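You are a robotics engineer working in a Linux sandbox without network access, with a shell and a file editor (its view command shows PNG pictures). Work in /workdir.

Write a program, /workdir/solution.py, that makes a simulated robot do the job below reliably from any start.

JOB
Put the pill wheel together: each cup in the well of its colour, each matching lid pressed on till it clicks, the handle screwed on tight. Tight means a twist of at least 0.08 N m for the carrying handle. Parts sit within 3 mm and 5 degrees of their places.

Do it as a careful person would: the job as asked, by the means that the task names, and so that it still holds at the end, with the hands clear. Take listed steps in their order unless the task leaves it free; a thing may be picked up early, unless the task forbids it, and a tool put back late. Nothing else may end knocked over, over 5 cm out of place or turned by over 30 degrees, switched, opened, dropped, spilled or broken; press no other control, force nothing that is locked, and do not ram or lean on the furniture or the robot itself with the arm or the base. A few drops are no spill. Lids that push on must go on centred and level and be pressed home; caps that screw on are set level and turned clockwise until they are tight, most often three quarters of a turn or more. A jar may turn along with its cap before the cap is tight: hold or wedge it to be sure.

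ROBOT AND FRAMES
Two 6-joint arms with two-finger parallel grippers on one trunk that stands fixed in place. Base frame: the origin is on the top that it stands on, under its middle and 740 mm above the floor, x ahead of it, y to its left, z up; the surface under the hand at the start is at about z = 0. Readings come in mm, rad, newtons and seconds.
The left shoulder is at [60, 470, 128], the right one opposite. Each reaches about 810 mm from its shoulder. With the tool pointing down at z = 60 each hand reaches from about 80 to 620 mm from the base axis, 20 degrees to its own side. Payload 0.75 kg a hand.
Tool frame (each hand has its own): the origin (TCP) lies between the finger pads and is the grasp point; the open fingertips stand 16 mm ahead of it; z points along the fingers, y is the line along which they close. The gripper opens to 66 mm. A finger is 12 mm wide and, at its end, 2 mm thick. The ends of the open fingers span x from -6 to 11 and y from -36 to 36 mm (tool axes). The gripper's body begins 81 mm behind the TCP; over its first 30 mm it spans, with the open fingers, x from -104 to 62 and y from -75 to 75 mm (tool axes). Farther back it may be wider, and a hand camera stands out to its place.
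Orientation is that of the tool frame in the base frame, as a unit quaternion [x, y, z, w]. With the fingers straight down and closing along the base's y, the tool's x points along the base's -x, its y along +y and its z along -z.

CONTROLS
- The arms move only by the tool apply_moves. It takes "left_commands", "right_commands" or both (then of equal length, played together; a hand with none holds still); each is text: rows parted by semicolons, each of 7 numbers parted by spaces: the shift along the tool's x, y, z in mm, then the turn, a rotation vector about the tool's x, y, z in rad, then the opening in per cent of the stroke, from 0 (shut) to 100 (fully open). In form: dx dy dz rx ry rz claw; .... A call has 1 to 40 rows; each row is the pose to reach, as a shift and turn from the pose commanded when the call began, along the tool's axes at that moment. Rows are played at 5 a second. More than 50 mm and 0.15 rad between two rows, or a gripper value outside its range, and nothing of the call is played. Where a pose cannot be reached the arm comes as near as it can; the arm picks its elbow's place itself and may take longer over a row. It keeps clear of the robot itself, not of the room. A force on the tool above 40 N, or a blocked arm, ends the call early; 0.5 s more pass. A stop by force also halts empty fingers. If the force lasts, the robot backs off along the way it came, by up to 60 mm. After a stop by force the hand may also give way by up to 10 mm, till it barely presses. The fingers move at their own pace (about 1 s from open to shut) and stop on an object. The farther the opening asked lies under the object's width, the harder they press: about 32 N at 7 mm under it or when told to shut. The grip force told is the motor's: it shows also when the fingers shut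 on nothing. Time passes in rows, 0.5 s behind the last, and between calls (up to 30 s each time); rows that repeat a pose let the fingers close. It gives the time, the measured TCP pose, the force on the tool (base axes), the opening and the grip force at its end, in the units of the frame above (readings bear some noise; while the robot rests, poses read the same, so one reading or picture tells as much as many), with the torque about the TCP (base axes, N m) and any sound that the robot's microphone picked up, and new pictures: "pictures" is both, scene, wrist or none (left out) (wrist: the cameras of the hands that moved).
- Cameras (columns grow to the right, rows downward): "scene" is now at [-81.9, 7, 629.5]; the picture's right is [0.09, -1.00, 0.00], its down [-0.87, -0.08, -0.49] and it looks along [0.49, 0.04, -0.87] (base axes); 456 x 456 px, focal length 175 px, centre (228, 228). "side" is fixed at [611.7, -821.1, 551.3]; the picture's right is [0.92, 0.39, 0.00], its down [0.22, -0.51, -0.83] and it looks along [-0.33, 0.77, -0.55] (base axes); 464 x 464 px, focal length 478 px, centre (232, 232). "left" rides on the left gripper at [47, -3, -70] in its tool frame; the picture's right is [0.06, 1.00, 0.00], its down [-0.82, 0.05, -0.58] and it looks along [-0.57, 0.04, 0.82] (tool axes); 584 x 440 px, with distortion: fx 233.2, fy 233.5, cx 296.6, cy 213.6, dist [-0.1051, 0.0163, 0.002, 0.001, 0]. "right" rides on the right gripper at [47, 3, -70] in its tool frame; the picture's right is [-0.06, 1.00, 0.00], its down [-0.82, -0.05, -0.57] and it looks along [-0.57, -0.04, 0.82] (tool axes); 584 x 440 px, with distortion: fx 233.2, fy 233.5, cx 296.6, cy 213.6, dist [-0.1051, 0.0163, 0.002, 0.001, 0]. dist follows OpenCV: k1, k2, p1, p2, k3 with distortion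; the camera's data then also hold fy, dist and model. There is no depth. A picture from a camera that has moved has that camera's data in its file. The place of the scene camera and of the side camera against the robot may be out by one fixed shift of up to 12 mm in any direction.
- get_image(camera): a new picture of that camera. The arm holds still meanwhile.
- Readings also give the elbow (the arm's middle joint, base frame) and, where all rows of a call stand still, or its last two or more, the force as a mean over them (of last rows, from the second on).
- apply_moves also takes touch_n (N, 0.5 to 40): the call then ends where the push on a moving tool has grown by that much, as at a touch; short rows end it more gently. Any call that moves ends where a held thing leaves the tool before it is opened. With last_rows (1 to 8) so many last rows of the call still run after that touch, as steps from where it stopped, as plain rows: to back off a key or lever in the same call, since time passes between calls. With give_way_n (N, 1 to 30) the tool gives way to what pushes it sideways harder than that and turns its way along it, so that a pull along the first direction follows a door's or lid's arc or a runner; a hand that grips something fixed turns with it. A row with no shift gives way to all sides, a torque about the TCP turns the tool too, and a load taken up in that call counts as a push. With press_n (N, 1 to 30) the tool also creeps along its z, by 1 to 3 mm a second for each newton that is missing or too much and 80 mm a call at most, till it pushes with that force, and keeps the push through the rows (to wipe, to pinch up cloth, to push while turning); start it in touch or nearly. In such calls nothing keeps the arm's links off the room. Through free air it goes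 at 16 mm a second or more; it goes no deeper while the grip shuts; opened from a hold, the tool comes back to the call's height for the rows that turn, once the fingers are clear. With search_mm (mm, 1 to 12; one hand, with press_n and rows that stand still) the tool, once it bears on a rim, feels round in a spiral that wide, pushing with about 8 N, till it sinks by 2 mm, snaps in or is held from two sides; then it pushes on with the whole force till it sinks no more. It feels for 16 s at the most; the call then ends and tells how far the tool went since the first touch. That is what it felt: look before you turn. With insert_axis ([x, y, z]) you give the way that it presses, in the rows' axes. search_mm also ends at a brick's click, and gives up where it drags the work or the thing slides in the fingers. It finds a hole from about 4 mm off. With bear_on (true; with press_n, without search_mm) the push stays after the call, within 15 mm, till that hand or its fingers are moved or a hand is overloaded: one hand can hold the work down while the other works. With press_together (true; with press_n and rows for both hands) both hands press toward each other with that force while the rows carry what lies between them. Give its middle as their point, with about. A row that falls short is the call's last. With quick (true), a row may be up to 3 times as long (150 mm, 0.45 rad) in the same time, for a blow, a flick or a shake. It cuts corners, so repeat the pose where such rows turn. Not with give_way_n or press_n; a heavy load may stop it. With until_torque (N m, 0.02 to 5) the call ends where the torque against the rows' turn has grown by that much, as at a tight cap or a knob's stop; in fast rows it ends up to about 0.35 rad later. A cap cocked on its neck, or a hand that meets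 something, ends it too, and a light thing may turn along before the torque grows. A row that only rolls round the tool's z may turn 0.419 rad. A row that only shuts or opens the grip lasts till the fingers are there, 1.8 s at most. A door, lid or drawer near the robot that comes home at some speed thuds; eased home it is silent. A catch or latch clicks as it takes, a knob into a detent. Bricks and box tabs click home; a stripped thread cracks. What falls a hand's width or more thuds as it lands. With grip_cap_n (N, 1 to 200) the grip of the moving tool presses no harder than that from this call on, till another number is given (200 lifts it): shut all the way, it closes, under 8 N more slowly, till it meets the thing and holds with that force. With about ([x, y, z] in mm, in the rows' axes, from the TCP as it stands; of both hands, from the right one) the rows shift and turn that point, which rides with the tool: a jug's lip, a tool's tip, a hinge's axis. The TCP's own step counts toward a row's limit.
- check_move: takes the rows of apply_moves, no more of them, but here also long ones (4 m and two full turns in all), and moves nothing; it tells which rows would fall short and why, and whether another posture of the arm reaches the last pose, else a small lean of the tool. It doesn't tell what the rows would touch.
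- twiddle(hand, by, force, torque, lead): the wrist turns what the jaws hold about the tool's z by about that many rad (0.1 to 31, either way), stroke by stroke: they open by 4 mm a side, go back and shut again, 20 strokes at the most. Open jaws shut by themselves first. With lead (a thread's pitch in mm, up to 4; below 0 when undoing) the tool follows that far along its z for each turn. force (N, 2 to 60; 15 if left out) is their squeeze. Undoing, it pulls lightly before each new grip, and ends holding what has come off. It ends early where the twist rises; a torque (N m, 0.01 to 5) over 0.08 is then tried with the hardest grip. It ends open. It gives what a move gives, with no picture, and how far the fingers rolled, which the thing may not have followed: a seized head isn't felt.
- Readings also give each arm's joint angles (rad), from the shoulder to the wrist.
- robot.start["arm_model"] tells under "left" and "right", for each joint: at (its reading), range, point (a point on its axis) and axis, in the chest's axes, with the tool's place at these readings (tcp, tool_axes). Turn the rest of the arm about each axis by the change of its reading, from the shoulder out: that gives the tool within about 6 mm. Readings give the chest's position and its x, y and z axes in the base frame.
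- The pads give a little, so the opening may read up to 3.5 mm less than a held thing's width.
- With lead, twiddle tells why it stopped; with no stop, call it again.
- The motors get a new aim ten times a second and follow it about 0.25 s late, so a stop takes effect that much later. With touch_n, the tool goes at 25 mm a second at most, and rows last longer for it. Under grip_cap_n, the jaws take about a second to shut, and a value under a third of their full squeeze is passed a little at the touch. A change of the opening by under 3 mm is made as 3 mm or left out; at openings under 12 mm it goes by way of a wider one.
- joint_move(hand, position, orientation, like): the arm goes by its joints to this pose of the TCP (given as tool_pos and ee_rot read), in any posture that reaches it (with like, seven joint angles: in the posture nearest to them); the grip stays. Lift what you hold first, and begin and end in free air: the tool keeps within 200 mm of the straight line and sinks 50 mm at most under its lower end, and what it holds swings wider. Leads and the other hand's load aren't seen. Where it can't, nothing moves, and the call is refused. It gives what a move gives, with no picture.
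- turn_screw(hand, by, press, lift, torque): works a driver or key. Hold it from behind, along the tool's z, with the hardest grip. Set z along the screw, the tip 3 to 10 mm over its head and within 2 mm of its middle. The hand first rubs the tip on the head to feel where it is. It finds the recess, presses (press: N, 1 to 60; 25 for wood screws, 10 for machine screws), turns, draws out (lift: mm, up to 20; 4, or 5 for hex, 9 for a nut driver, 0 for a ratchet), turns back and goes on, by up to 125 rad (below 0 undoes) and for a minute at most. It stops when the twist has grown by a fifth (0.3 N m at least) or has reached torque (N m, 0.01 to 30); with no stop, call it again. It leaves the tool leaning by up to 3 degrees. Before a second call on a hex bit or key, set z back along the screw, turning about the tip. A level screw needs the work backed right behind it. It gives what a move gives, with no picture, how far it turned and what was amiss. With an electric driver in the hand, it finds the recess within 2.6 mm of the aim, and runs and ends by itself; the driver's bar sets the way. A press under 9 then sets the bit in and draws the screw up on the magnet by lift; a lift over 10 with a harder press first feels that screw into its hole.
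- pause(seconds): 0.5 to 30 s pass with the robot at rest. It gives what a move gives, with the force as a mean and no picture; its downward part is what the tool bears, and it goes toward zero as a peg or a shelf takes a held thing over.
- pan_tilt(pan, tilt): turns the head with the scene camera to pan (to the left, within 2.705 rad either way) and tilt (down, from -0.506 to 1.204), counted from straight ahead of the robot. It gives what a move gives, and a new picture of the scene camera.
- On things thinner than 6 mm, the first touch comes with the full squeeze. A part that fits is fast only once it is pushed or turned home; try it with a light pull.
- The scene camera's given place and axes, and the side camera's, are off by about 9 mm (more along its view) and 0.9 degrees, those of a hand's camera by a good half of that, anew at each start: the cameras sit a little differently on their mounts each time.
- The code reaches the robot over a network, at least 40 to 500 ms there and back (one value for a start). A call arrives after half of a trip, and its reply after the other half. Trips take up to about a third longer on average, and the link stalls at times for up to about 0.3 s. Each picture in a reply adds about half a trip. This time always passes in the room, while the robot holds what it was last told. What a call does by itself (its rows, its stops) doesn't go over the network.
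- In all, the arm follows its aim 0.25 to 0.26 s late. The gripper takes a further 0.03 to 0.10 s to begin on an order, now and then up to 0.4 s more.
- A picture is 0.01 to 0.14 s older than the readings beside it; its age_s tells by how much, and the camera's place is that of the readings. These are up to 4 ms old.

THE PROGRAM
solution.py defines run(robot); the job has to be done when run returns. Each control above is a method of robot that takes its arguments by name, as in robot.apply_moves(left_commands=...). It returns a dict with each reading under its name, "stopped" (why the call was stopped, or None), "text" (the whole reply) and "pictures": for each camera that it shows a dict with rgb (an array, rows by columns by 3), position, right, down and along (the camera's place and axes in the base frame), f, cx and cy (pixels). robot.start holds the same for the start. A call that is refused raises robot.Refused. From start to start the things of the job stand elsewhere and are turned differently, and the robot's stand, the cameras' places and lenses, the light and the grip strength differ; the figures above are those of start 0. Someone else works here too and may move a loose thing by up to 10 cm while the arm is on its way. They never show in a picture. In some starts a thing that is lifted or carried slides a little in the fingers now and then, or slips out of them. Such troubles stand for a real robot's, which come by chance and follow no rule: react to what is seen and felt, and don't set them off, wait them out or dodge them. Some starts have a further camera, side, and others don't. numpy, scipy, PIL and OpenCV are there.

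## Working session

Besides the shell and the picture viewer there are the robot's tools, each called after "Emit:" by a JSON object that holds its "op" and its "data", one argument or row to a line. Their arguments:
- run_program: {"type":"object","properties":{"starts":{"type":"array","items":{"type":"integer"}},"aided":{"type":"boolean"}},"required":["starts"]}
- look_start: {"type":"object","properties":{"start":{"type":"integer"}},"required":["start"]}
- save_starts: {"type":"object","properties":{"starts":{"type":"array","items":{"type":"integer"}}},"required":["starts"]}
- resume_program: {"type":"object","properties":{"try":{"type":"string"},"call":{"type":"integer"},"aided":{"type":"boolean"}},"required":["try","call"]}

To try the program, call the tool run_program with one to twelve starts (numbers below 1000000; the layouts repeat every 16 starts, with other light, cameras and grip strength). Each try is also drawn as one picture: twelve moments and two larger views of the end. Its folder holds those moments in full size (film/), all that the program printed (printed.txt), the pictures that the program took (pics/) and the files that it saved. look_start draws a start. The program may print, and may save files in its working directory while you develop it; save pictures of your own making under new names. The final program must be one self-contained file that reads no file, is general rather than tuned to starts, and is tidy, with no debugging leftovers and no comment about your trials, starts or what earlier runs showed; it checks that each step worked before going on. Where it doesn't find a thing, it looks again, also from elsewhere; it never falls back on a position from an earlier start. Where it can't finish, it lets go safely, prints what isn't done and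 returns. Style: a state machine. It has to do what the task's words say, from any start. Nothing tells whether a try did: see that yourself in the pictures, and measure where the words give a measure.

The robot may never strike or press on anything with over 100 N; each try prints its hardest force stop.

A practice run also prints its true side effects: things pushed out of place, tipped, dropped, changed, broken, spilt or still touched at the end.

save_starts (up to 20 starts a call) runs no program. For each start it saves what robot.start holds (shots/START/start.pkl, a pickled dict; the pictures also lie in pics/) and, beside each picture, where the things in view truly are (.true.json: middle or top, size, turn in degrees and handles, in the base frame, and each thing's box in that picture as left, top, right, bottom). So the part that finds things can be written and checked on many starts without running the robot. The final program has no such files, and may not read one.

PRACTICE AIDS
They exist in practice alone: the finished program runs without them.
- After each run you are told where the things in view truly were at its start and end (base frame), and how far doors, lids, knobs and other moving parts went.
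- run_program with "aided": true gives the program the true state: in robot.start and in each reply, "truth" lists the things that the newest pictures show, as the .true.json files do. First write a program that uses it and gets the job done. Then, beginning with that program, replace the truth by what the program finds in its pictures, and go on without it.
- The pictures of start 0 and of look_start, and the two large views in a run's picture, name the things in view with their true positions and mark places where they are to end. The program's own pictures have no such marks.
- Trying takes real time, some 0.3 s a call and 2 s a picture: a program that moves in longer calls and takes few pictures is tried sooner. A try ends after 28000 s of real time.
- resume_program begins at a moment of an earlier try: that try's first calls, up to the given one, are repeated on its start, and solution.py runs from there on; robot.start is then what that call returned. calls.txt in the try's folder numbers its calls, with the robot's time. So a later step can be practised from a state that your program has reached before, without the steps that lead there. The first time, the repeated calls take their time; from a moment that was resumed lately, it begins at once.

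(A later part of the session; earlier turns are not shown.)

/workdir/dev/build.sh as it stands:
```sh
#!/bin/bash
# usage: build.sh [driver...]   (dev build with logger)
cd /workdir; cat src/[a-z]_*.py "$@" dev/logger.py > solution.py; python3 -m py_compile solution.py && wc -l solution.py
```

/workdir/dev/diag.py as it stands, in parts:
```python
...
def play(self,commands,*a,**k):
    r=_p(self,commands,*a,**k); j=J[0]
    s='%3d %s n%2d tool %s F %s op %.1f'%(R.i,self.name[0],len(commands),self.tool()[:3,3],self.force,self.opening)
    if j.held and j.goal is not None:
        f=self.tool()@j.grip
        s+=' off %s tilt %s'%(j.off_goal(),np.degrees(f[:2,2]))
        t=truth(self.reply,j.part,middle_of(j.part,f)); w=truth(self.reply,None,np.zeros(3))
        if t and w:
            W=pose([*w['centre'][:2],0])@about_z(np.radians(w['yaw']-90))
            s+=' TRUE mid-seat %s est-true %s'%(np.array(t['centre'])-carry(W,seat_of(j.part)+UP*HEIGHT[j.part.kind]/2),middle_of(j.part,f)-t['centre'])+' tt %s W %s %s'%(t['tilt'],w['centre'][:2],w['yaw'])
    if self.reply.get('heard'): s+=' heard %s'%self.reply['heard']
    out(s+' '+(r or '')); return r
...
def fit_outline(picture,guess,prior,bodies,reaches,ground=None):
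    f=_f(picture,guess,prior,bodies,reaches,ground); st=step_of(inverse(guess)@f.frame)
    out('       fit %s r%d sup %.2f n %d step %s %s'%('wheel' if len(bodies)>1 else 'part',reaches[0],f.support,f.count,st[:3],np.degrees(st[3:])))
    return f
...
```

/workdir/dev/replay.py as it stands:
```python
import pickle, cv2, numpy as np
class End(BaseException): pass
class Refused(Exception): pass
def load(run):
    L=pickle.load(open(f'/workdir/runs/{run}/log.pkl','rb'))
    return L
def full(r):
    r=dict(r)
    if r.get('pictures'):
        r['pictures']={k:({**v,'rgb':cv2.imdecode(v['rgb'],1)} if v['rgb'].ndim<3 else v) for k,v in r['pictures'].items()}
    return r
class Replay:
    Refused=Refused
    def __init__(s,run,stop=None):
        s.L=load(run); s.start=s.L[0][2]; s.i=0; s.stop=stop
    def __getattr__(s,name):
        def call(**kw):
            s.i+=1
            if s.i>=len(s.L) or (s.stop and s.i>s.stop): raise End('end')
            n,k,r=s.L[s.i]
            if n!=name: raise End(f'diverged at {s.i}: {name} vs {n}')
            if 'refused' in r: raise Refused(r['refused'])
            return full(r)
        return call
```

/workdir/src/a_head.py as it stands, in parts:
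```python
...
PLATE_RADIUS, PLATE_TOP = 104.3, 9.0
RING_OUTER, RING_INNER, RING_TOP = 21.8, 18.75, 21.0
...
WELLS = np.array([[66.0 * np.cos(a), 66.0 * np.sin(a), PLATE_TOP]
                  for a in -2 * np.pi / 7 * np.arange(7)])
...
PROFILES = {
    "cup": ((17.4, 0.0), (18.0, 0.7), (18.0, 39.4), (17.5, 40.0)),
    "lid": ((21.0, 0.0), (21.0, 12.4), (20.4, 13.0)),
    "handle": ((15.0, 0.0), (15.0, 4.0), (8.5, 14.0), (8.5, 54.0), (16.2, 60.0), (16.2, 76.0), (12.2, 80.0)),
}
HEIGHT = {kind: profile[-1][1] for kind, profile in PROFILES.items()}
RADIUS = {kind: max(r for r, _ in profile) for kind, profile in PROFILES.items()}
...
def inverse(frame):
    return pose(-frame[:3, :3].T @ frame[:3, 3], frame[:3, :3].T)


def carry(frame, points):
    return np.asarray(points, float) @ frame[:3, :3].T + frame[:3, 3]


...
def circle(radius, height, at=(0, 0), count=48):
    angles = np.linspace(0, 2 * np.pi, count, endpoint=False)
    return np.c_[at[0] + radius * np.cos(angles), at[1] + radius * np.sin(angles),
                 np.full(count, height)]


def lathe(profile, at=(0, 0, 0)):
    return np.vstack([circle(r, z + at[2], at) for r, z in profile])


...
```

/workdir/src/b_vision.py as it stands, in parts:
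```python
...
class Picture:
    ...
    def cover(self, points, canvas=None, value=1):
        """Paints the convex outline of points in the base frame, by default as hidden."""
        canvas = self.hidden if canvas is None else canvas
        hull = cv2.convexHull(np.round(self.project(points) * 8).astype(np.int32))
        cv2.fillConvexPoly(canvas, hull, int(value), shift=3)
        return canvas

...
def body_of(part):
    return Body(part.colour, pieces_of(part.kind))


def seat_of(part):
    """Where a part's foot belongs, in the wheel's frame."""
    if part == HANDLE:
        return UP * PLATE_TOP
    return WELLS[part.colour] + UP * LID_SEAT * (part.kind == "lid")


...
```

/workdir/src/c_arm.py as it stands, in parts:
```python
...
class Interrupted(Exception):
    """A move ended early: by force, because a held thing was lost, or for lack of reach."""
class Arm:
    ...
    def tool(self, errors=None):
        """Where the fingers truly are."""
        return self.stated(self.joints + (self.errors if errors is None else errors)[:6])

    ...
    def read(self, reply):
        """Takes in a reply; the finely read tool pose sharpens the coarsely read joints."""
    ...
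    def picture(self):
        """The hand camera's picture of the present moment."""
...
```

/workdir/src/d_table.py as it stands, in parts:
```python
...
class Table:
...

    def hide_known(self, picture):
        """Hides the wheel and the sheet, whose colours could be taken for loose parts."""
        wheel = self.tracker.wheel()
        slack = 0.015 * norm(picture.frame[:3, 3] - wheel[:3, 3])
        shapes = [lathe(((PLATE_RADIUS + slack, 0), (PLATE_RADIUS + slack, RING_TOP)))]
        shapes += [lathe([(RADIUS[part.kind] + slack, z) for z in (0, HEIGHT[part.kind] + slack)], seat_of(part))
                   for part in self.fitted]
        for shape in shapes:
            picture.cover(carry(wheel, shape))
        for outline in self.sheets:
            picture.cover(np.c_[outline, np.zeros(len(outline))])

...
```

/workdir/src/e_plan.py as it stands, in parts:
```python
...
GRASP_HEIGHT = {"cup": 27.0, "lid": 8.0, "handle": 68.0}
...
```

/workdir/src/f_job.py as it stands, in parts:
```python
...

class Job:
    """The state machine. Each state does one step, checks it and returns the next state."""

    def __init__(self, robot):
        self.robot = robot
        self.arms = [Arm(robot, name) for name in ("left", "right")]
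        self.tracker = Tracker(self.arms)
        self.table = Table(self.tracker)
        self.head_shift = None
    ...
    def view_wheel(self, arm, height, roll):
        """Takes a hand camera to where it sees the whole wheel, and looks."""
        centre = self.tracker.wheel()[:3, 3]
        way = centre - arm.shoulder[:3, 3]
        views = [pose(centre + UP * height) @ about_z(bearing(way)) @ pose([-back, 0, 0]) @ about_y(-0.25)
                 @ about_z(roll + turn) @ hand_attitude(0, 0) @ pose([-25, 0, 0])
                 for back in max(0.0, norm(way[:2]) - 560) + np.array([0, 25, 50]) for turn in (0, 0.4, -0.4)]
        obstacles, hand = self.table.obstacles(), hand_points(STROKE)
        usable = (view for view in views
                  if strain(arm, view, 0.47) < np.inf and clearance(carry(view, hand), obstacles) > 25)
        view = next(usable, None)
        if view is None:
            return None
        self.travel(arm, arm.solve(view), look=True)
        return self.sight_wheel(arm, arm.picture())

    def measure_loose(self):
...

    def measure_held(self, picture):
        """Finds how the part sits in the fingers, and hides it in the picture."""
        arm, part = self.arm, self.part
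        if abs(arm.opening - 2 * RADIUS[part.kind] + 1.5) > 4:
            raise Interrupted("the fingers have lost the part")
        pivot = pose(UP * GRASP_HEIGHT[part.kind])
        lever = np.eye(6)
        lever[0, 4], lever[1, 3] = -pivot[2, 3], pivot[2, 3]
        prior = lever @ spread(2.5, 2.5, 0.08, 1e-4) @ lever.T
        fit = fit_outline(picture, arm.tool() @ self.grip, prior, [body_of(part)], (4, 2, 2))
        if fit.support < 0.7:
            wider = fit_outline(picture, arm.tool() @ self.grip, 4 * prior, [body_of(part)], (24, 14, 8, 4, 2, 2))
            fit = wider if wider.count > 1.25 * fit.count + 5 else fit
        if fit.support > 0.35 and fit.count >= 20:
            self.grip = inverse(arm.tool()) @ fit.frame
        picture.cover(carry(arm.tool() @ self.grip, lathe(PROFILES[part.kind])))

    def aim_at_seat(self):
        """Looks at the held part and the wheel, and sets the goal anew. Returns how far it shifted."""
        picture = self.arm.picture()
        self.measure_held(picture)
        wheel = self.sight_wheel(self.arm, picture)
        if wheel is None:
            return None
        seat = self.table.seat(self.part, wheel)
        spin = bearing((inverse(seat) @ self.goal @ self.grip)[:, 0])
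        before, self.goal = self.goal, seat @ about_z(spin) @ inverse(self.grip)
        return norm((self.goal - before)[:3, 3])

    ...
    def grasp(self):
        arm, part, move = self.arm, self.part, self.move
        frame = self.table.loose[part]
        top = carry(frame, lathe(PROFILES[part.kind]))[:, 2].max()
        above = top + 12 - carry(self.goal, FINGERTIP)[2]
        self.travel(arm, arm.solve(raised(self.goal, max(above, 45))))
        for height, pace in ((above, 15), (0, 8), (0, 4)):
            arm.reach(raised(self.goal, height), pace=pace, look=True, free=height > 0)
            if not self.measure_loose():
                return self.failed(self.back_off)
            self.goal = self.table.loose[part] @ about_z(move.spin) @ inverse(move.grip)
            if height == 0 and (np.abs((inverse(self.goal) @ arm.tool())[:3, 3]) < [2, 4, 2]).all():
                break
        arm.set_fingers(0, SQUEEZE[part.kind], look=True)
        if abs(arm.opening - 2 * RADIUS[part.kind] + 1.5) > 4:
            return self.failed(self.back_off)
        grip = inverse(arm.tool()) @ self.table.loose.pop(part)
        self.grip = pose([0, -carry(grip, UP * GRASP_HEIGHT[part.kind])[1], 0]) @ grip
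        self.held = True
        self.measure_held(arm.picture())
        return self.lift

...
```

```bash
cd /workdir && python3 dev/diag.py 016_start0 426 514 2>&1 | sed -e 's/tool //; s/TRUE mid-seat/T/; s/est-true/e/' | cut -c1-200 | awk 'NR<75 || NR%4==0'
```

```text
426 r n14 [ 375.1 -247.2   83.6] F [ 3.4  2.8 -2.6] op 58.1 
== grasp handle
427 r n 4 [ 371.6 -256.1   69.1] F [ 3.5  3.4 -0.8] op 58.1 
428 r n 3 [ 370.9 -256.1   54.9] F [-0.3  0.4  1.1] op 58.1 
       fit part r14 sup 0.94 n 121 step [0.6 1.1 0.9] [ 1.9  0.0 -0.0]
429 r n 8 [ 373.3 -257.0   23.7] F [0.2 0.7 1.7] op 58.1 
       fit part r14 sup 0.87 n 138 step [ 0.4 -0.1 -0.3] [ 0.1 -0.0 -0.0]
430 r n 4 [ 373.2 -257.2   22.6] F [ 0.1 -0.1  1.8] op 30.4 
       fit part r4 sup 0.91 n 118 step [-0.1 -0.1  0.1] [-0.1 -0.1 -0.0]
== lift handle
431 r n 6 [ 373.2 -257.6   92.5] F [ 0.7 -1.3 -2.5] op 30.4 off [ 0.1 -1.2 68.6] tilt [ 6.3 56.9] T [  40.0 -275.0   37.0] e [ 3.1  2.5 -0.6] tt 89 W [326.0, -21.0] 100.0 
       fit part r4 sup 0.92 n 120 step [ 0.0 -0.0 -0.0] [-0.0  0.2 -0.0]
== set_down handle
432 r n22 [ 407.5 -357.7  145.1] F [-4.3  0.0 -0.5] op 30.4 off [ 22.3 -23.0  69.0] tilt [-0.2  0.4] T [  73.0 -335.0   59.0] e [3.2 3.2 1.0] tt 1 W [326.0, -21.0] 100.0 
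       fit part r4 sup 0.74 n 96 step [0.4 0.0 0.1] [ 0.0 -1.4  0.0]
433 r n13 [ 383.8 -334.1   84.5] F [-0.7 -0.1  1.1] op 30.4 off [-0.4 -0.6  8.3] tilt [-0.1  0.4] T [  50.0 -312.0   -1.0] e [3.5 2.7 0.3] tt 1 W [326.0, -21.0] 100.0 
434 r n 4 [ 383.8 -334.6   79.0] F [0.0 0.0 1.2] op 30.4 off [-1.0 -0.8  2.8] tilt [0.3 0.3] T [  50.0 -312.0   -7.0] e [3.2 2.4 0.8] tt 0 W [326.0, -21.0] 100.0 
435 r n 3 [ 384.2 -334.6   77.7] F [-0.2 -0.4  0.8] op 30.4 off [-0.6 -0.9  1.5] tilt [0.3 0.3] T [  50.0 -312.0   -8.0] e [3.6 2.3 0.5] tt 1 W [326.0, -21.0] 100.0 
436 r n 3 [ 385.6 -334.0   76.9] F [-0.6  0.2  6.6] op 30.4 off [0.9 0.6 0.7] tilt [ 0.2 -0.3] T [  51.0 -311.0   -9.0] e [4.0 2.4 0.7] tt 0 W [326.0, -21.0] 100.0 
437 r n 4 [ 385.8 -333.9   74.4] F [0.3 0.4 1.0] op 44.4 off [ 1.3  1.0 -1.8] tilt [ 0.1 -0.5] T [  51.0 -311.0   -9.0] e [ 4.4  2.6 -1.8] tt 0 W [326.0, -21.0] 100.0 
438 r n 9 [ 407.2 -356.0  144.8] F [-1.3  0.7 -2.2] op 44.4 
== approach handle
439 r n16 [ 379.5 -330.1  144.5] F [3.3 1.8 2.0] op 57.4 
       fit part r14 sup 0.98 n 56 step [ 0.3 -1.1 -0.2] [-0.0 -0.0 -0.0]
== grasp handle
440 r n 3 [ 380.1 -329.6  125.2] F [ 1.5 -0.9  2.0] op 57.4 
441 r n 4 [ 379.9 -328.0  107.9] F [ 0.1 -0.3  1.7] op 57.4 
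       fit part r14 sup 1.00 n 73 step [-0.4  0.2  0.3] [-0.1 -0.2 -0.0]
442 r n 8 [ 381.1 -329.3   81.0] F [0.5 0.6 2.5] op 57.4 
       fit part r14 sup 0.99 n 94 step [ 0.2 -0.1 -0.0] [ 0.0 -0.0 -0.0]
443 r n 4 [ 381.3 -330.3   79.5] F [-1.6 -0.5  4.3] op 29.7 
       fit part r4 sup 0.97 n 63 step [0.0 0.0 0.5] [-0.1 -0.1  0.0]
== lift handle
444 r n 6 [ 379.9 -331.3  150.1] F [ 0.5  0.5 -2.6] op 29.7 off [-0.9 -2.0 70.0] tilt [ 0.1 -0.4] T [  50.0 -312.0   62.0] e [3.3 2.6 0.1] tt 0 W [326.0, -21.0] 100.0 
       fit part r4 sup 0.92 n 60 step [-0.1 -0.1 -0.2] [-0.0  0.2  0.0]
== deliver handle
445 r n18 [329.8 -18.3 149.9] F [-0.4 -2.1 -0.3] op 29.7 off [-0.4 -0.3 61.8] tilt [-0.1  0.2] T [-1.0 -1.0 62.0] e [ 4.1  3.0 -0.2] tt 0 W [326.0, -21.0] 100.0 
       fit part r4 sup 0.85 n 55 step [-0.1  0.1 -0.8] [-0.1 -0.0 -0.0]
       fit wheel r12 sup 0.84 n 387 step [ 0.6  0.5 -0.1] [-0.0 -0.2  0.2]
== insert handle
446 r n 3 [329.7 -17.6 137.5] F [0.8 1.7 1.6] op 29.7 off [-0.7  0.2 48.7] tilt [-0.1 -0.0] T [-1.0  0.0 50.0] e [ 4.1  2.9 -1.4] tt 0 W [326.0, -21.0] 100.0 
447 r n 6 [329.9 -17.8 110.3] F [ 0.1 -0.3  2.0] op 29.7 off [-0.5 -0.1 21.5] tilt [-0.0  0.1] T [-1.0  1.0 22.0] e [ 4.4  1.6 -0.6] tt 0 W [326.0, -21.0] 100.0 
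       fit part r4 sup 0.72 n 46 step [-0.2  0.0  0.3] [ 0.3  0.5 -0.0]
       fit wheel r12 sup 0.81 n 422 step [ 0.3 -0.0 -0.2] [-0.1 -0.2  0.1]
448 r n 4 [329.8 -16.6 106.0] F [-0.6 -0.5  1.2] op 29.7 off [-1.4  2.0 17.6] tilt [ 0.1 -0.3] T [-1.0  2.0 18.0] e [ 3.5  2.1 -0.6] tt 0 W [326.0, -21.0] 100.0 
449 r n 3 [331.3 -18.0 105.2] F [0.2 0.6 0.5] op 29.7 off [ 0.5  0.2 16.8] tilt [-0.2 -0.0] T [ 0.0  0.0 17.0] e [ 4.3  2.5 -0.4] tt 0 W [326.0, -21.0] 100.0 
450 r n 5 [331.9 -17.9  98.3] F [-0.7 -0.2  2.1] op 29.7 off [1.3 0.2 9.9] tilt [-0.3  0.1] T [ 1.0  0.0 10.0] e [ 4.0  2.6 -0.2] tt 0 W [326.0, -21.0] 100.0 
451 r n 5 [331.5 -17.6  93.6] F [0.0 1.5 1.8] op 29.7 off [1.0 0.5 5.2] tilt [-0.4 -0.0] T [1.0 0.0 6.0] e [ 3.6  2.8 -1.0] tt 1 W [326.0, -21.0] 100.0 
452 r n 4 [331.1 -17.4  91.7] F [ 1.2  3.7 13.4] op 29.7 off [0.3 1.3 3.3] tilt [-0.3 -0.4] T [0.0 0.0 4.0] e [ 4.0  2.3 -0.9] tt 0 W [326.0, -20.0] 99.0 
== screw handle
454 r n67 [327.5 -15.4  90.5] F [-2.4 -1.5 10.2] op 29.7 off [-3.9  2.8  2.1] tilt [ 0.9 -0.5] T [0.0 0.0 3.0] e [ 3.6  2.7 -1.1] tt 0 W [323.0, -19.0] 97.0 
== next_stroke handle
455 r n 3 [327.5 -15.4  90.5] F [-2.0 -2.5  9.2] op 29.7 off [-3.9  2.8  2.1] tilt [ 0.9 -0.5] T [0.0 0.0 3.0] e [ 3.6  2.7 -1.1] tt 0 W [323.0, -19.0] 97.0 
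456 r n 4 [328.2 -15.2  89.2] F [0.2 1.9 1.0] op 44.8 off [-3.0  3.0  0.8] tilt [ 0.7 -0.5] T [0.0 0.0 3.0] e [ 4.4  2.9 -2.4] tt 0 W [323.0, -19.0] 97.0 
457 r n 6 [330.1 -15.3 125.5] F [-0.6 -0.6 -2.3] op 44.8 
== regrip handle
459 r n63 [328.9 -17.9 125.1] F [2.6 5.2 0.1] op 48.6 
       fit wheel r12 sup 0.82 n 456 step [-2.4  2.9 -0.3] [-0.0  0.0 -2.0]
       fit wheel r12 sup 0.84 n 469 step [-2.5  3.0 -0.3] [-0.0  0.0 -2.2]
460 r n 4 [327.7 -16.3 114.2] F [0.4 1.3 1.2] op 48.6 
461 r n 8 [326.9 -16.0  91.2] F [0.3 1.0 2.0] op 48.6 
462 r n 4 [326.9 -16.1  90.5] F [1.7 0.5 3.7] op 30.4 
== screw handle
464 r n70 [327.0 -16.4  89.3] F [ 1.3 -0.3  4.4] op 30.4 off [-0.1 -0.3 -1.4] tilt [0.3 0.1] T [0.0 0.0 2.0] e [ 3.8  2.6 -1.7] tt 0 W [323.0, -19.0] 97.0 
== next_stroke handle
465 r n 3 [327.0 -16.4  89.3] F [ 0.4 -0.2  6.2] op 30.4 off [-0.1 -0.3 -1.4] tilt [0.3 0.1] T [0.0 1.0 2.0] e [ 3.8  1.6 -1.7] tt 0 W [323.0, -19.0] 97.0 
466 r n 4 [325.4 -16.7  84.5] F [1.6 0.6 1.5] op 44.4 off [-2.2 -1.1 -6.2] tilt [0.7 0.4] T [0.0 0.0 2.0] e [ 1.9  2.0 -6.5] tt 0 W [323.0, -19.0] 97.0 
467 r n 6 [325.4 -16.1 120.1] F [-0.7  0.2 -3.1] op 44.4 
== regrip handle
469 r n62 [328.3 -14.5 127.4] F [4.5 7.4 1.1] op 48.3 
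       fit wheel r12 sup 0.86 n 485 step [-0.0  0.1 -0.3] [-0.0  0.0 -0.1]
470 r n 4 [326.4 -17.0 113.5] F [0.8 1.3 1.4] op 48.3 
471 r n 8 [327.1 -16.4  91.8] F [-0.2  1.5  2.1] op 48.3 
472 r n 4 [326.8 -16.2  90.9] F [-1.1 -1.7  1.5] op 30.4 
474 r n71 [324.9 -17.8  89.8] F [-0.8 -1.1 -4.2] op 30.4 off [-2.1 -1.9 -0.9] tilt [0.2 0.2] T [0.0 0.0 1.0] e [ 3.7  2.1 -0.2] tt 0 W [321.0, -20.0] 97.0 
477 r n 6 [324.6 -17.6 123.0] F [ 0.1 -0.8 -2.5] op 44.4 
       fit wheel r12 sup 0.84 n 481 step [-2.3 -1.0 -0.2] [ 0.0  0.0 -0.4]
== screw handle
485 r n 2 [324.7 -17.7  90.7] F [ 0.7  1.4 10.6] op 30.4 off [-0.4 -0.0 -0.2] tilt [ 0.4 -0.1] T [0.0 0.0 0.0] e [3.4 2.4 1.7] tt 0 W [321.0, -20.0] 97.0 
489 r n 2 [324.5 -17.8  90.7] F [ 2.7  4.2 13.5] op 30.4 off [-0.4  0.0 -0.2] tilt [ 0.3 -0.2] T [0.0 0.0 0.0] e [3.3 2.4 1.7] tt 0 W [321.0, -20.0] 97.0 
493 r n 2 [324.5 -17.8  90.7] F [ 0.5 -2.1  3.3] op 30.4 off [-0.6  0.1 -0.1] tilt [ 0.4 -0.3] T [1.0 0.0 0.0] e [3.2 2.4 1.7] tt 0 W [320.0, -20.0] 97.0 
497 r n 2 [324.5 -17.8  90.7] F [ 0.1 -1.3  2.4] op 30.4 off [-0.5  0.1 -0.1] tilt [ 0.4 -0.3] T [0.0 0.0 0.0] e [4.2 2.4 1.7] tt 0 W [320.0, -20.0] 97.0 
501 r n 2 [324.5 -17.7  90.6] F [ 1.8  2.2 12.8] op 30.4 off [-0.6  0.1 -0.2] tilt [ 0.4 -0.2] T [0.0 0.0 0.0] e [4.2 2.4 1.6] tt 0 W [320.0, -20.0] 97.0 
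505 r n 2 [324.5 -17.7  90.6] F [ 0.7 -1.1  6.0] op 30.4 off [-0.5  0.3 -0.3] tilt [ 0.4 -0.4] T [0.0 0.0 0.0] e [4.3 2.6 1.6] tt 0 W [320.0, -20.0] 97.0 
509 r n 1 [324.2 -18.0  90.6] F [-0.6  0.4 -1.8] op 30.4 off [-0.8 -0.1 -0.3] tilt [ 0.4 -0.3] T [0.0 0.0 0.0] e [3.9 3.2 1.6] tt 0 W [320.0, -21.0] 97.0 
513 r n25 [ 360.0 -463.1  255.3] F [2.3 0.1 1.9] op 44.4 
```

```bash
cd /workdir && python3 - <<'EOF'
import re
p='src/f_job.py'; s=open(p).read()
a=s.index('    def measure_held(self, picture):'); b=s.index('    def aim_at_seat(self):')
s=s[:a]+'''    def measure_held(self, picture, anew=False):
        """Checks how the part sits in the fingers, and hides it in the picture."""
        arm, part = self.arm, self.part
        if abs(arm.opening - 2 * RADIUS[part.kind] + 1.5) > 4:
            raise Interrupted("the fingers have lost the part")
        fingers = picture.hidden.copy()
        self.table.hide_wells(picture)
        frame, prior, bodies = arm.tool() @ self.grip, held_prior(self.grip, part.kind), [body_of(part)]
        steady = fit_outline(picture, frame, prior / 1e4, bodies, (2,))
        if anew or steady.support < 0.75:
            fit = max((fit_outline(picture, frame, prior * scale, bodies, reaches)
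                       for scale, reaches in ((1, (4, 2, 2)), (4, (24, 14, 8, 4, 2, 2)))),
                      key=lambda fit: fit.support)
            if fit.count >= 15 and fit.support > (0.5 if anew else max(0.7, steady.support + 0.2)):
                self.grip = inverse(arm.tool()) @ fit.frame
        picture.hidden = fingers
        picture.cover(carry(arm.tool() @ self.grip, lathe(PROFILES[part.kind])))

'''+s[b:]
s=s.replace('''class Job:''','''def held_prior(grip, kind):
    """How a held part may move: it can slide between the fingers and swing about them."""
    lever = np.eye(6)
    lever[0, 4], lever[1, 3] = -GRASP_HEIGHT[kind], GRASP_HEIGHT[kind]
    motion = lever @ np.kron(np.eye(2), grip[:3, :3].T) * [2.5, 0.5, 2.5, 0.012, 0.08, 0.012]
    return motion @ motion.T


class Job:''')
s=s.replace('''        self.held = True
        self.measure_held(arm.picture())
        return self.lift''','''        self.held = True
        self.measure_held(arm.picture(), anew=True)
        return self.lift''')
s=s.replace('''look=True)
        self.measure_held(arm.picture())
        return self.deliver if''','''look=True)
        self.measure_held(arm.picture(), anew=True)
        return self.deliver if''')
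open(p,'w').write(s)
p='src/d_table.py'; s=open(p).read()
s=s.replace('''    def hide_known(self, picture):''','''    def hide_wells(self, picture):
        """Hides the wells with what they hold, against which no outline can be trusted."""
        wheel = self.tracker.wheel()
        for colour, well in enumerate(WELLS):
            top = max([RING_TOP] + [seat_of(part)[2] + HEIGHT[part.kind] for part in self.fitted if part.colour == colour])
            picture.cover(carry(wheel, np.vstack([circle(RING_OUTER + 1.5, z, well) for z in (PLATE_TOP, top + 1)])))

    def hide_known(self, picture):''')
open(p,'w').write(s)
EOF
dev/build.sh
```

```text
1645 solution.py
```

Emit:
{"op": "run_program", "data": {
  "starts": [1,2,3,4,5,6],
  "aided": true
}}

```text
start 1: the program ran to its end; ended at 1171 s after 679 calls; force stops 0; side effects: none; picture: runs/017_start1/film.png
truly, at the start (base frame, mm): pill wheel middle [205.0, -24.0, 11.0], turned -5.0 degrees; pill cup middle [343.0, 274.0, 20.0], turned 101.0 degrees; pill cup middle [364.0, 115.0, 20.0], turned -15.0 degrees; pill cup middle [466.0, 297.0, 20.0], turned -69.0 degrees; pill cup middle [274.0, 184.0, 20.0], turned -169.0 degrees; pill cup middle [451.0, 142.0, 20.0], turned -35.0 degrees; pill cup middle [174.0, 296.0, 20.0], turned 42.0 degrees; pill cup middle [354.0, 367.0, 20.0], turned -63.0 degrees; pill cup lid middle [413.0, -198.0, 7.0], turned 126.0 degrees; pill cup lid middle [256.0, -341.0, 7.0], turned 173.0 degrees; pill cup lid middle [382.0, -466.0, 7.0], turned 24.0 degrees; pill cup lid middle [392.0, -307.0, 7.0], turned -62.0 degrees; pill cup lid middle [101.0, -296.0, 7.0], turned 49.0 degrees; pill cup lid middle [511.0, -315.0, 7.0], turned -177.0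 degrees; pill cup lid middle [390.0, -100.0, 7.0], turned -19.0 degrees; carrying handle middle [303.0, -266.0, 16.0], turned -160.0 degrees
truly, at the end (base frame, mm): pill wheel middle [201.0, -24.0, 11.0], turned -5.0 degrees; pill cup middle [195.0, -89.0, 29.0], turned 67.0 degrees; pill cup middle [146.0, -60.0, 29.0], turned -35.0 degrees; pill cup middle [138.0, -4.0, 29.0], turned -134.0 degrees; pill cup middle [177.0, 38.0, 29.0], turned 141.0 degrees; pill cup middle [235.0, 33.0, 29.0], turned 3.0 degrees; pill cup middle [266.0, -15.0, 29.0], turned 36.0 degrees; pill cup middle [249.0, -70.0, 29.0], turned 21.0 degrees; pill cup lid middle [195.0, -89.0, 47.0], turned 90.0 degrees; pill cup lid middle [146.0, -60.0, 47.0], turned -102.0 degrees; pill cup lid middle [138.0, -4.0, 47.0], turned 78.0 degrees; pill cup lid middle [177.0, 38.0, 47.0], turned -53.0 degrees; pill cup lid middle [235.0, 33.0, 47.0], turned -31.0 degrees; pill cup lid middle [266.0, -15.0, 47.0], turned -32.0 degrees; pill cup lid middle [249.0, -70.0, 47.0], turned -40.0 degrees; carrying handle middle [201.0, -24.0, 49.0], turned -52.0 degrees
The pill wheel is put together.
calls 680 cpu 37 {'prepare': 1, 'calibrate': 1, 'survey': 1, 'approach': 16, 'grasp': 16, 'lift': 16, 'deliver': 15, 'insert': 15, 'release': 14, 'press': 7, 'set_down': 1, 'screw': 9, 'tighten': 9, 'next_stroke': 8, 'regrip': 8, 'finish': 1}

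start 2: the program ran to its end; ended at 1031 s after 469 calls; force stops 0; side effects: none; picture: runs/017_start2/film.png
truly, at the start (base frame, mm): pill wheel middle [249.0, 101.0, 11.0], turned -94.0 degrees; pill cup middle [519.0, 203.0, 20.0], turned 167.0 degrees; pill cup middle [464.0, 263.0, 20.0], turned 79.0 degrees; pill cup middle [272.0, 404.0, 20.0], turned -155.0 degrees; pill cup middle [363.0, 306.0, 20.0], turned -38.0 degrees; pill cup middle [469.0, 129.0, 20.0], turned -120.0 degrees; pill cup middle [248.0, 480.0, 20.0], turned -80.0 degrees; pill cup middle [50.0, 128.0, 20.0], turned 19.0 degrees; pill cup lid middle [106.0, -254.0, 7.0], turned -127.0 degrees; pill cup lid middle [505.0, -225.0, 7.0], turned -34.0 degrees; pill cup lid middle [340.0, -149.0, 7.0], turned 59.0 degrees; pill cup lid middle [371.0, -229.0, 7.0], turned -68.0 degrees; pill cup lid middle [281.0, -233.0, 7.0], turned 5.0 degrees; pill cup lid middle [524.0, 14.0, 7.0], turned -8.0 degrees; pill cup lid middle [477.0, -79.0, 7.0], turned 35.0 degrees; carrying handle middle [226.0, -147.0, 16.0], turned 123.0 degrees
truly, at the end (base frame, mm): pill wheel middle [249.0, 103.0, 11.0], turned -94.0 degrees; pill cup middle [183.0, 108.0, 29.0], turned 103.0 degrees; pill cup middle [211.0, 157.0, 29.0], turned 3.0 degrees; pill cup middle [268.0, 166.0, 29.0], turned -130.0 degrees; pill cup middle [310.0, 128.0, 29.0], turned -72.0 degrees; pill cup middle [306.0, 71.0, 29.0], turned -154.0 degrees; pill cup middle [259.0, 37.0, 29.0], turned -175.0 degrees; pill cup middle [205.0, 55.0, 29.0], turned 74.0 degrees; pill cup lid middle [183.0, 108.0, 47.0], turned 94.0 degrees; pill cup lid middle [211.0, 157.0, 48.0], turned 95.0 degrees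; pill cup lid middle [268.0, 166.0, 47.0], turned -96.0 degrees; pill cup lid middle [310.0, 128.0, 47.0], turned -131.0 degrees; pill cup lid middle [306.0, 71.0, 47.0], turned 136.0 degrees; pill cup lid middle [259.0, 37.0, 47.0], turned 33.0 degrees; pill cup lid middle [205.0, 55.0, 47.0], turned 121.0 degrees; carrying handle middle [249.0, 103.0, 49.0], turned 166.0 degrees
Not done: orange lid
calls 470 cpu 41 {'prepare': 1, 'calibrate': 1, 'survey': 4, 'approach': 17, 'grasp': 17, 'lift': 17, 'deliver': 16, 'insert': 16, 'release': 13, 'put_aside': 2, 'set_down': 2, 'press': 6, 'back_off': 1, 'search': 2, 'screw': 4, 'next_stroke': 3, 'regrip': 3, 'tighten': 1, 'finish': 1}

start 3: the program ran to its end; ended at 956 s after 509 calls; force stops 0; side effects: none; picture: runs/017_start3/film.png
truly, at the start (base frame, mm): pill wheel middle [265.0, -43.0, 11.0], turned -38.0 degrees; pill cup middle [275.0, 214.0, 20.0], turned -18.0 degrees; pill cup middle [98.0, 246.0, 20.0], turned -159.0 degrees; pill cup middle [324.0, 317.0, 20.0], turned -129.0 degrees; pill cup middle [469.0, 173.0, 20.0], turned -36.0 degrees; pill cup middle [406.0, 339.0, 20.0], turned 52.0 degrees; pill cup middle [346.0, 190.0, 20.0], turned 66.0 degrees; pill cup middle [215.0, 387.0, 20.0], turned -147.0 degrees; pill cup lid middle [306.0, -343.0, 7.0], turned 133.0 degrees; pill cup lid middle [419.0, -333.0, 7.0], turned 103.0 degrees; pill cup lid middle [179.0, -276.0, 7.0], turned -77.0 degrees; pill cup lid middle [397.0, -408.0, 7.0], turned 68.0 degrees; pill cup lid middle [478.0, -198.0, 7.0], turned 95.0 degrees; pill cup lid middle [487.0, -284.0, 7.0], turned 15.0 degrees; pill cup lid middle [270.0, -253.0, 7.0], turned 108.0 degrees; carrying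 handle middle [379.0, -260.0, 16.0], turned -7.0 degrees
truly, at the end (base frame, mm): pill wheel middle [265.0, -44.0, 11.0], turned -38.0 degrees; pill cup middle [224.0, -95.0, 29.0], turned -42.0 degrees; pill cup middle [199.0, -44.0, 29.0], turned -153.0 degrees; pill cup middle [224.0, 7.0, 29.0], turned 162.0 degrees; pill cup middle [279.0, 21.0, 29.0], turned -14.0 degrees; pill cup middle [325.0, -14.0, 29.0], turned -17.0 degrees; pill cup middle [325.0, -72.0, 29.0], turned -166.0 degrees; pill cup middle [281.0, -108.0, 29.0], turned 69.0 degrees; pill cup lid middle [224.0, -95.0, 47.0], turned -130.0 degrees; pill cup lid middle [199.0, -44.0, 47.0], turned 127.0 degrees; pill cup lid middle [224.0, 7.0, 47.0], turned -99.0 degrees; pill cup lid middle [279.0, 21.0, 47.0], turned 46.0 degrees; pill cup lid middle [325.0, -14.0, 47.0], turned 15.0 degrees; pill cup lid middle [325.0, -72.0, 47.0], turned 22.0 degrees; pill cup lid middle [281.0, -108.0, 47.0], turned -169.0 degrees; carrying handle middle [265.0, -44.0, 49.0], turned -102.0 degrees
The pill wheel is put together.
calls 510 cpu 39 {'prepare': 1, 'calibrate': 1, 'survey': 2, 'approach': 18, 'grasp': 18, 'lift': 17, 'deliver': 16, 'insert': 16, 'release': 14, 'back_off': 1, 'press': 7, 'put_aside': 1, 'set_down': 2, 'screw': 5, 'tighten': 3, 'next_stroke': 4, 'regrip': 4, 'finish': 1}

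start 4: the program ran to its end; ended at 1442 s after 761 calls; force stops 0; side effects: none; picture: runs/017_start4/film.png
truly, at the start (base frame, mm): pill wheel middle [257.0, -35.0, 11.0], turned -95.0 degrees; pill cup middle [279.0, 291.0, 20.0], turned -116.0 degrees; pill cup middle [493.0, 199.0, 20.0], turned 176.0 degrees; pill cup middle [418.0, 9.0, 20.0], turned 107.0 degrees; pill cup middle [117.0, 256.0, 20.0], turned 7.0 degrees; pill cup middle [236.0, 192.0, 20.0], turned 150.0 degrees; pill cup middle [200.0, 119.0, 20.0], turned -107.0 degrees; pill cup middle [362.0, 124.0, 20.0], turned 27.0 degrees; pill cup lid middle [222.0, -233.0, 7.0], turned 154.0 degrees; pill cup lid middle [54.0, -176.0, 7.0], turned -172.0 degrees; pill cup lid middle [308.0, -259.0, 7.0], turned -68.0 degrees; pill cup lid middle [240.0, -434.0, 7.0], turned 47.0 degrees; pill cup lid middle [423.0, -93.0, 7.0], turned 167.0 degrees; pill cup lid middle [450.0, -321.0, 7.0], turned -36.0 degrees; pill cup lid middle [237.0, -346.0, 7.0], turned 170.0 degrees; carrying handle middle [430.0, -239.0, 16.0], turned 165.0 degrees
truly, at the end (base frame, mm): pill wheel middle [255.0, -37.0, 11.0], turned -95.0 degrees; pill cup middle [189.0, -31.0, 29.0], turned -138.0 degrees; pill cup middle [218.0, 18.0, 29.0], turned 110.0 degrees; pill cup middle [275.0, 25.0, 29.0], turned 98.0 degrees; pill cup middle [316.0, -14.0, 29.0], turned -13.0 degrees; pill cup middle [312.0, -71.0, 29.0], turned -81.0 degrees; pill cup middle [264.0, -103.0, 29.0], turned -129.0 degrees; pill cup middle [209.0, -85.0, 29.0], turned 22.0 degrees; pill cup lid middle [189.0, -31.0, 47.0], turned 178.0 degrees; pill cup lid middle [218.0, 18.0, 47.0], turned 106.0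 degrees; pill cup lid middle [275.0, 25.0, 47.0], turned -103.0 degrees; pill cup lid middle [316.0, -14.0, 47.0], turned -168.0 degrees; pill cup lid middle [312.0, -71.0, 47.0], turned 162.0 degrees; pill cup lid middle [264.0, -103.0, 47.0], turned -85.0 degrees; pill cup lid middle [209.0, -85.0, 47.0], turned -90.0 degrees; carrying handle middle [255.0, -37.0, 49.0], turned -177.0 degrees
The pill wheel is put together.
calls 762 cpu 51 {'prepare': 1, 'calibrate': 1, 'survey': 3, 'approach': 22, 'grasp': 22, 'lift': 20, 'deliver': 17, 'insert': 17, 'put_aside': 2, 'set_down': 5, 'release': 14, 'back_off': 2, 'press': 7, 'screw': 9, 'tighten': 8, 'next_stroke': 8, 'regrip': 8, 'finish': 1}

start 5: the program ran to its end; ended at 1167 s after 541 calls; force stops 0; side effects: none; picture: runs/017_start5/film.png
truly, at the start (base frame, mm): pill wheel middle [254.0, 91.0, 11.0], turned -91.0 degrees; pill cup middle [356.0, 549.0, 20.0], turned -135.0 degrees; pill cup middle [454.0, 271.0, 20.0], turned -118.0 degrees; pill cup middle [272.0, 392.0, 20.0], turned 116.0 degrees; pill cup middle [386.0, 277.0, 20.0], turned -62.0 degrees; pill cup middle [219.0, 273.0, 20.0], turned 76.0 degrees; pill cup middle [218.0, 565.0, 20.0], turned 0.0 degrees; pill cup middle [393.0, 374.0, 20.0], turned 65.0 degrees; pill cup lid middle [192.0, -115.0, 7.0], turned -176.0 degrees; pill cup lid middle [344.0, -228.0, 7.0], turned 45.0 degrees; pill cup lid middle [168.0, -210.0, 7.0], turned 93.0 degrees; pill cup lid middle [319.0, -113.0, 7.0], turned 21.0 degrees; pill cup lid middle [266.0, -313.0, 7.0], turned 1.0 degrees; pill cup lid middle [388.0, -73.0, 7.0], turned -96.0 degrees; pill cup lid middle [489.0, -136.0, 7.0], turned 127.0 degrees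; carrying handle middle [68.0, -234.0, 16.0], turned -66.0 degrees
truly, at the end (base frame, mm): pill wheel middle [254.0, 95.0, 11.0], turned -91.0 degrees; pill cup middle [189.0, 96.0, 29.0], turned 134.0 degrees; pill cup middle [214.0, 149.0, 29.0], turned 150.0 degrees; pill cup middle [271.0, 159.0, 29.0], turned 131.0 degrees; pill cup middle [315.0, 122.0, 29.0], turned -91.0 degrees; pill cup middle [312.0, 65.0, 29.0], turned 60.0 degrees; pill cup middle [267.0, 31.0, 29.0], turned -122.0 degrees; pill cup middle [212.0, 45.0, 29.0], turned 64.0 degrees; pill cup lid middle [189.0, 96.0, 47.0], turned -177.0 degrees; pill cup lid middle [214.0, 149.0, 47.0], turned 14.0 degrees; pill cup lid middle [271.0, 159.0, 47.0], turned -42.0 degrees; pill cup lid middle [315.0, 122.0, 47.0], turned 36.0 degrees; pill cup lid middle [312.0, 65.0, 47.0], turned -165.0 degrees; pill cup lid middle [267.0, 31.0, 47.0], turned 129.0 degrees; pill cup lid middle [212.0, 45.0, 47.0], turned -99.0 degrees; carrying handle middle [254.0, 95.0, 49.0], turned 160.0 degrees
The pill wheel is put together.
calls 542 cpu 36 {'prepare': 1, 'calibrate': 1, 'survey': 1, 'approach': 16, 'grasp': 16, 'lift': 16, 'deliver': 15, 'insert': 15, 'release': 14, 'press': 7, 'set_down': 1, 'screw': 7, 'next_stroke': 6, 'regrip': 6, 'tighten': 5, 'finish': 1}

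start 6: the program ran to its end; ended at 993 s after 424 calls; force stops 0; side effects: none; picture: runs/017_start6/film.png
truly, at the start (base frame, mm): pill wheel middle [266.0, 94.0, 11.0], turned 174.0 degrees; pill cup middle [426.0, 146.0, 20.0], turned 108.0 degrees; pill cup middle [198.0, 552.0, 20.0], turned -21.0 degrees; pill cup middle [351.0, 314.0, 20.0], turned 161.0 degrees; pill cup middle [104.0, 232.0, 20.0], turned -25.0 degrees; pill cup middle [545.0, 350.0, 20.0], turned -88.0 degrees; pill cup middle [423.0, 249.0, 20.0], turned 44.0 degrees; pill cup middle [174.0, 372.0, 20.0], turned -134.0 degrees; pill cup lid middle [249.0, -205.0, 7.0], turned 31.0 degrees; pill cup lid middle [132.0, -233.0, 7.0], turned 112.0 degrees; pill cup lid middle [339.0, -276.0, 7.0], turned 61.0 degrees; pill cup lid middle [456.0, -42.0, 7.0], turned 12.0 degrees; pill cup lid middle [370.0, -142.0, 7.0], turned -76.0 degrees; pill cup lid middle [460.0, 45.0, 7.0], turned 147.0 degrees; pill cup lid middle [239.0, -132.0, 7.0], turned -37.0 degrees; carrying handle middle [456.0, -173.0, 16.0], turned 94.0 degrees
truly, at the end (base frame, mm): pill wheel middle [268.0, 102.0, 11.0], turned 173.0 degrees; pill cup middle [276.0, 167.0, 29.0], turned 100.0 degrees; pill cup middle [324.0, 137.0, 29.0], turned -105.0 degrees; pill cup middle [330.0, 80.0, 29.0], turned 138.0 degrees; pill cup middle [289.0, 40.0, 29.0], turned -47.0 degrees; pill cup middle [232.0, 47.0, 29.0], turned -141.0 degrees; pill cup middle [202.0, 94.0, 29.0], turned 6.0 degrees; pill cup middle [221.0, 148.0, 29.0], turned 129.0 degrees; pill cup lid middle [276.0, 167.0, 47.0], turned 174.0 degrees; pill cup lid middle [324.0, 137.0, 47.0], turned -90.0 degrees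; pill cup lid middle [330.0, 80.0, 47.0], turned -96.0 degrees; pill cup lid middle [289.0, 40.0, 47.0], turned 156.0 degrees; pill cup lid middle [232.0, 47.0, 47.0], turned -126.0 degrees; pill cup lid middle [202.0, 94.0, 47.0], turned 125.0 degrees; pill cup lid middle [221.0, 148.0, 47.0], turned 90.0 degrees; carrying handle middle [268.0, 102.0, 49.0], turned 112.0 degrees
The pill wheel is put together.
calls 425 cpu 36 {'prepare': 1, 'calibrate': 1, 'survey': 1, 'approach': 17, 'grasp': 17, 'lift': 17, 'deliver': 16, 'insert': 16, 'release': 14, 'press': 7, 'put_aside': 1, 'set_down': 2, 'screw': 4, 'next_stroke': 3, 'regrip': 3, 'tighten': 1, 'finish': 1}
```

```bash
cd /workdir; for s in 1 2 3 4 5 6; do echo "== $s"; grep -B1 -E "put_aside|back_off|recover|search" runs/017_start$s/trace.txt | grep -v '^--' | paste - - - - ; done
```

```text
== 1
== 2
69 t163 insert yellow cup left	98 t207 put_aside yellow cup left	221 t458 insert orange lid right	245 t496 put_aside orange lid right
245 t496 back_off orange lid right	247 t499 survey orange lid right	249 t509 search orange lid right	252 t515 survey orange lid right
253 t517 search orange lid right			
== 3
65 t153 grasp green cup left	67 t156 back_off green cup left	267 t518 insert teal lid right	286 t546 put_aside teal lid right
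== 4
21 t75 insert red cup left	45 t116 put_aside red cup left	92 t209 grasp yellow cup left	94 t212 back_off yellow cup left
246 t546 insert orange lid right	266 t580 put_aside orange lid right	423 t888 grasp handle right	425 t891 back_off handle right
== 5
== 6
217 t500 insert green lid right	243 t541 put_aside green lid right		
```

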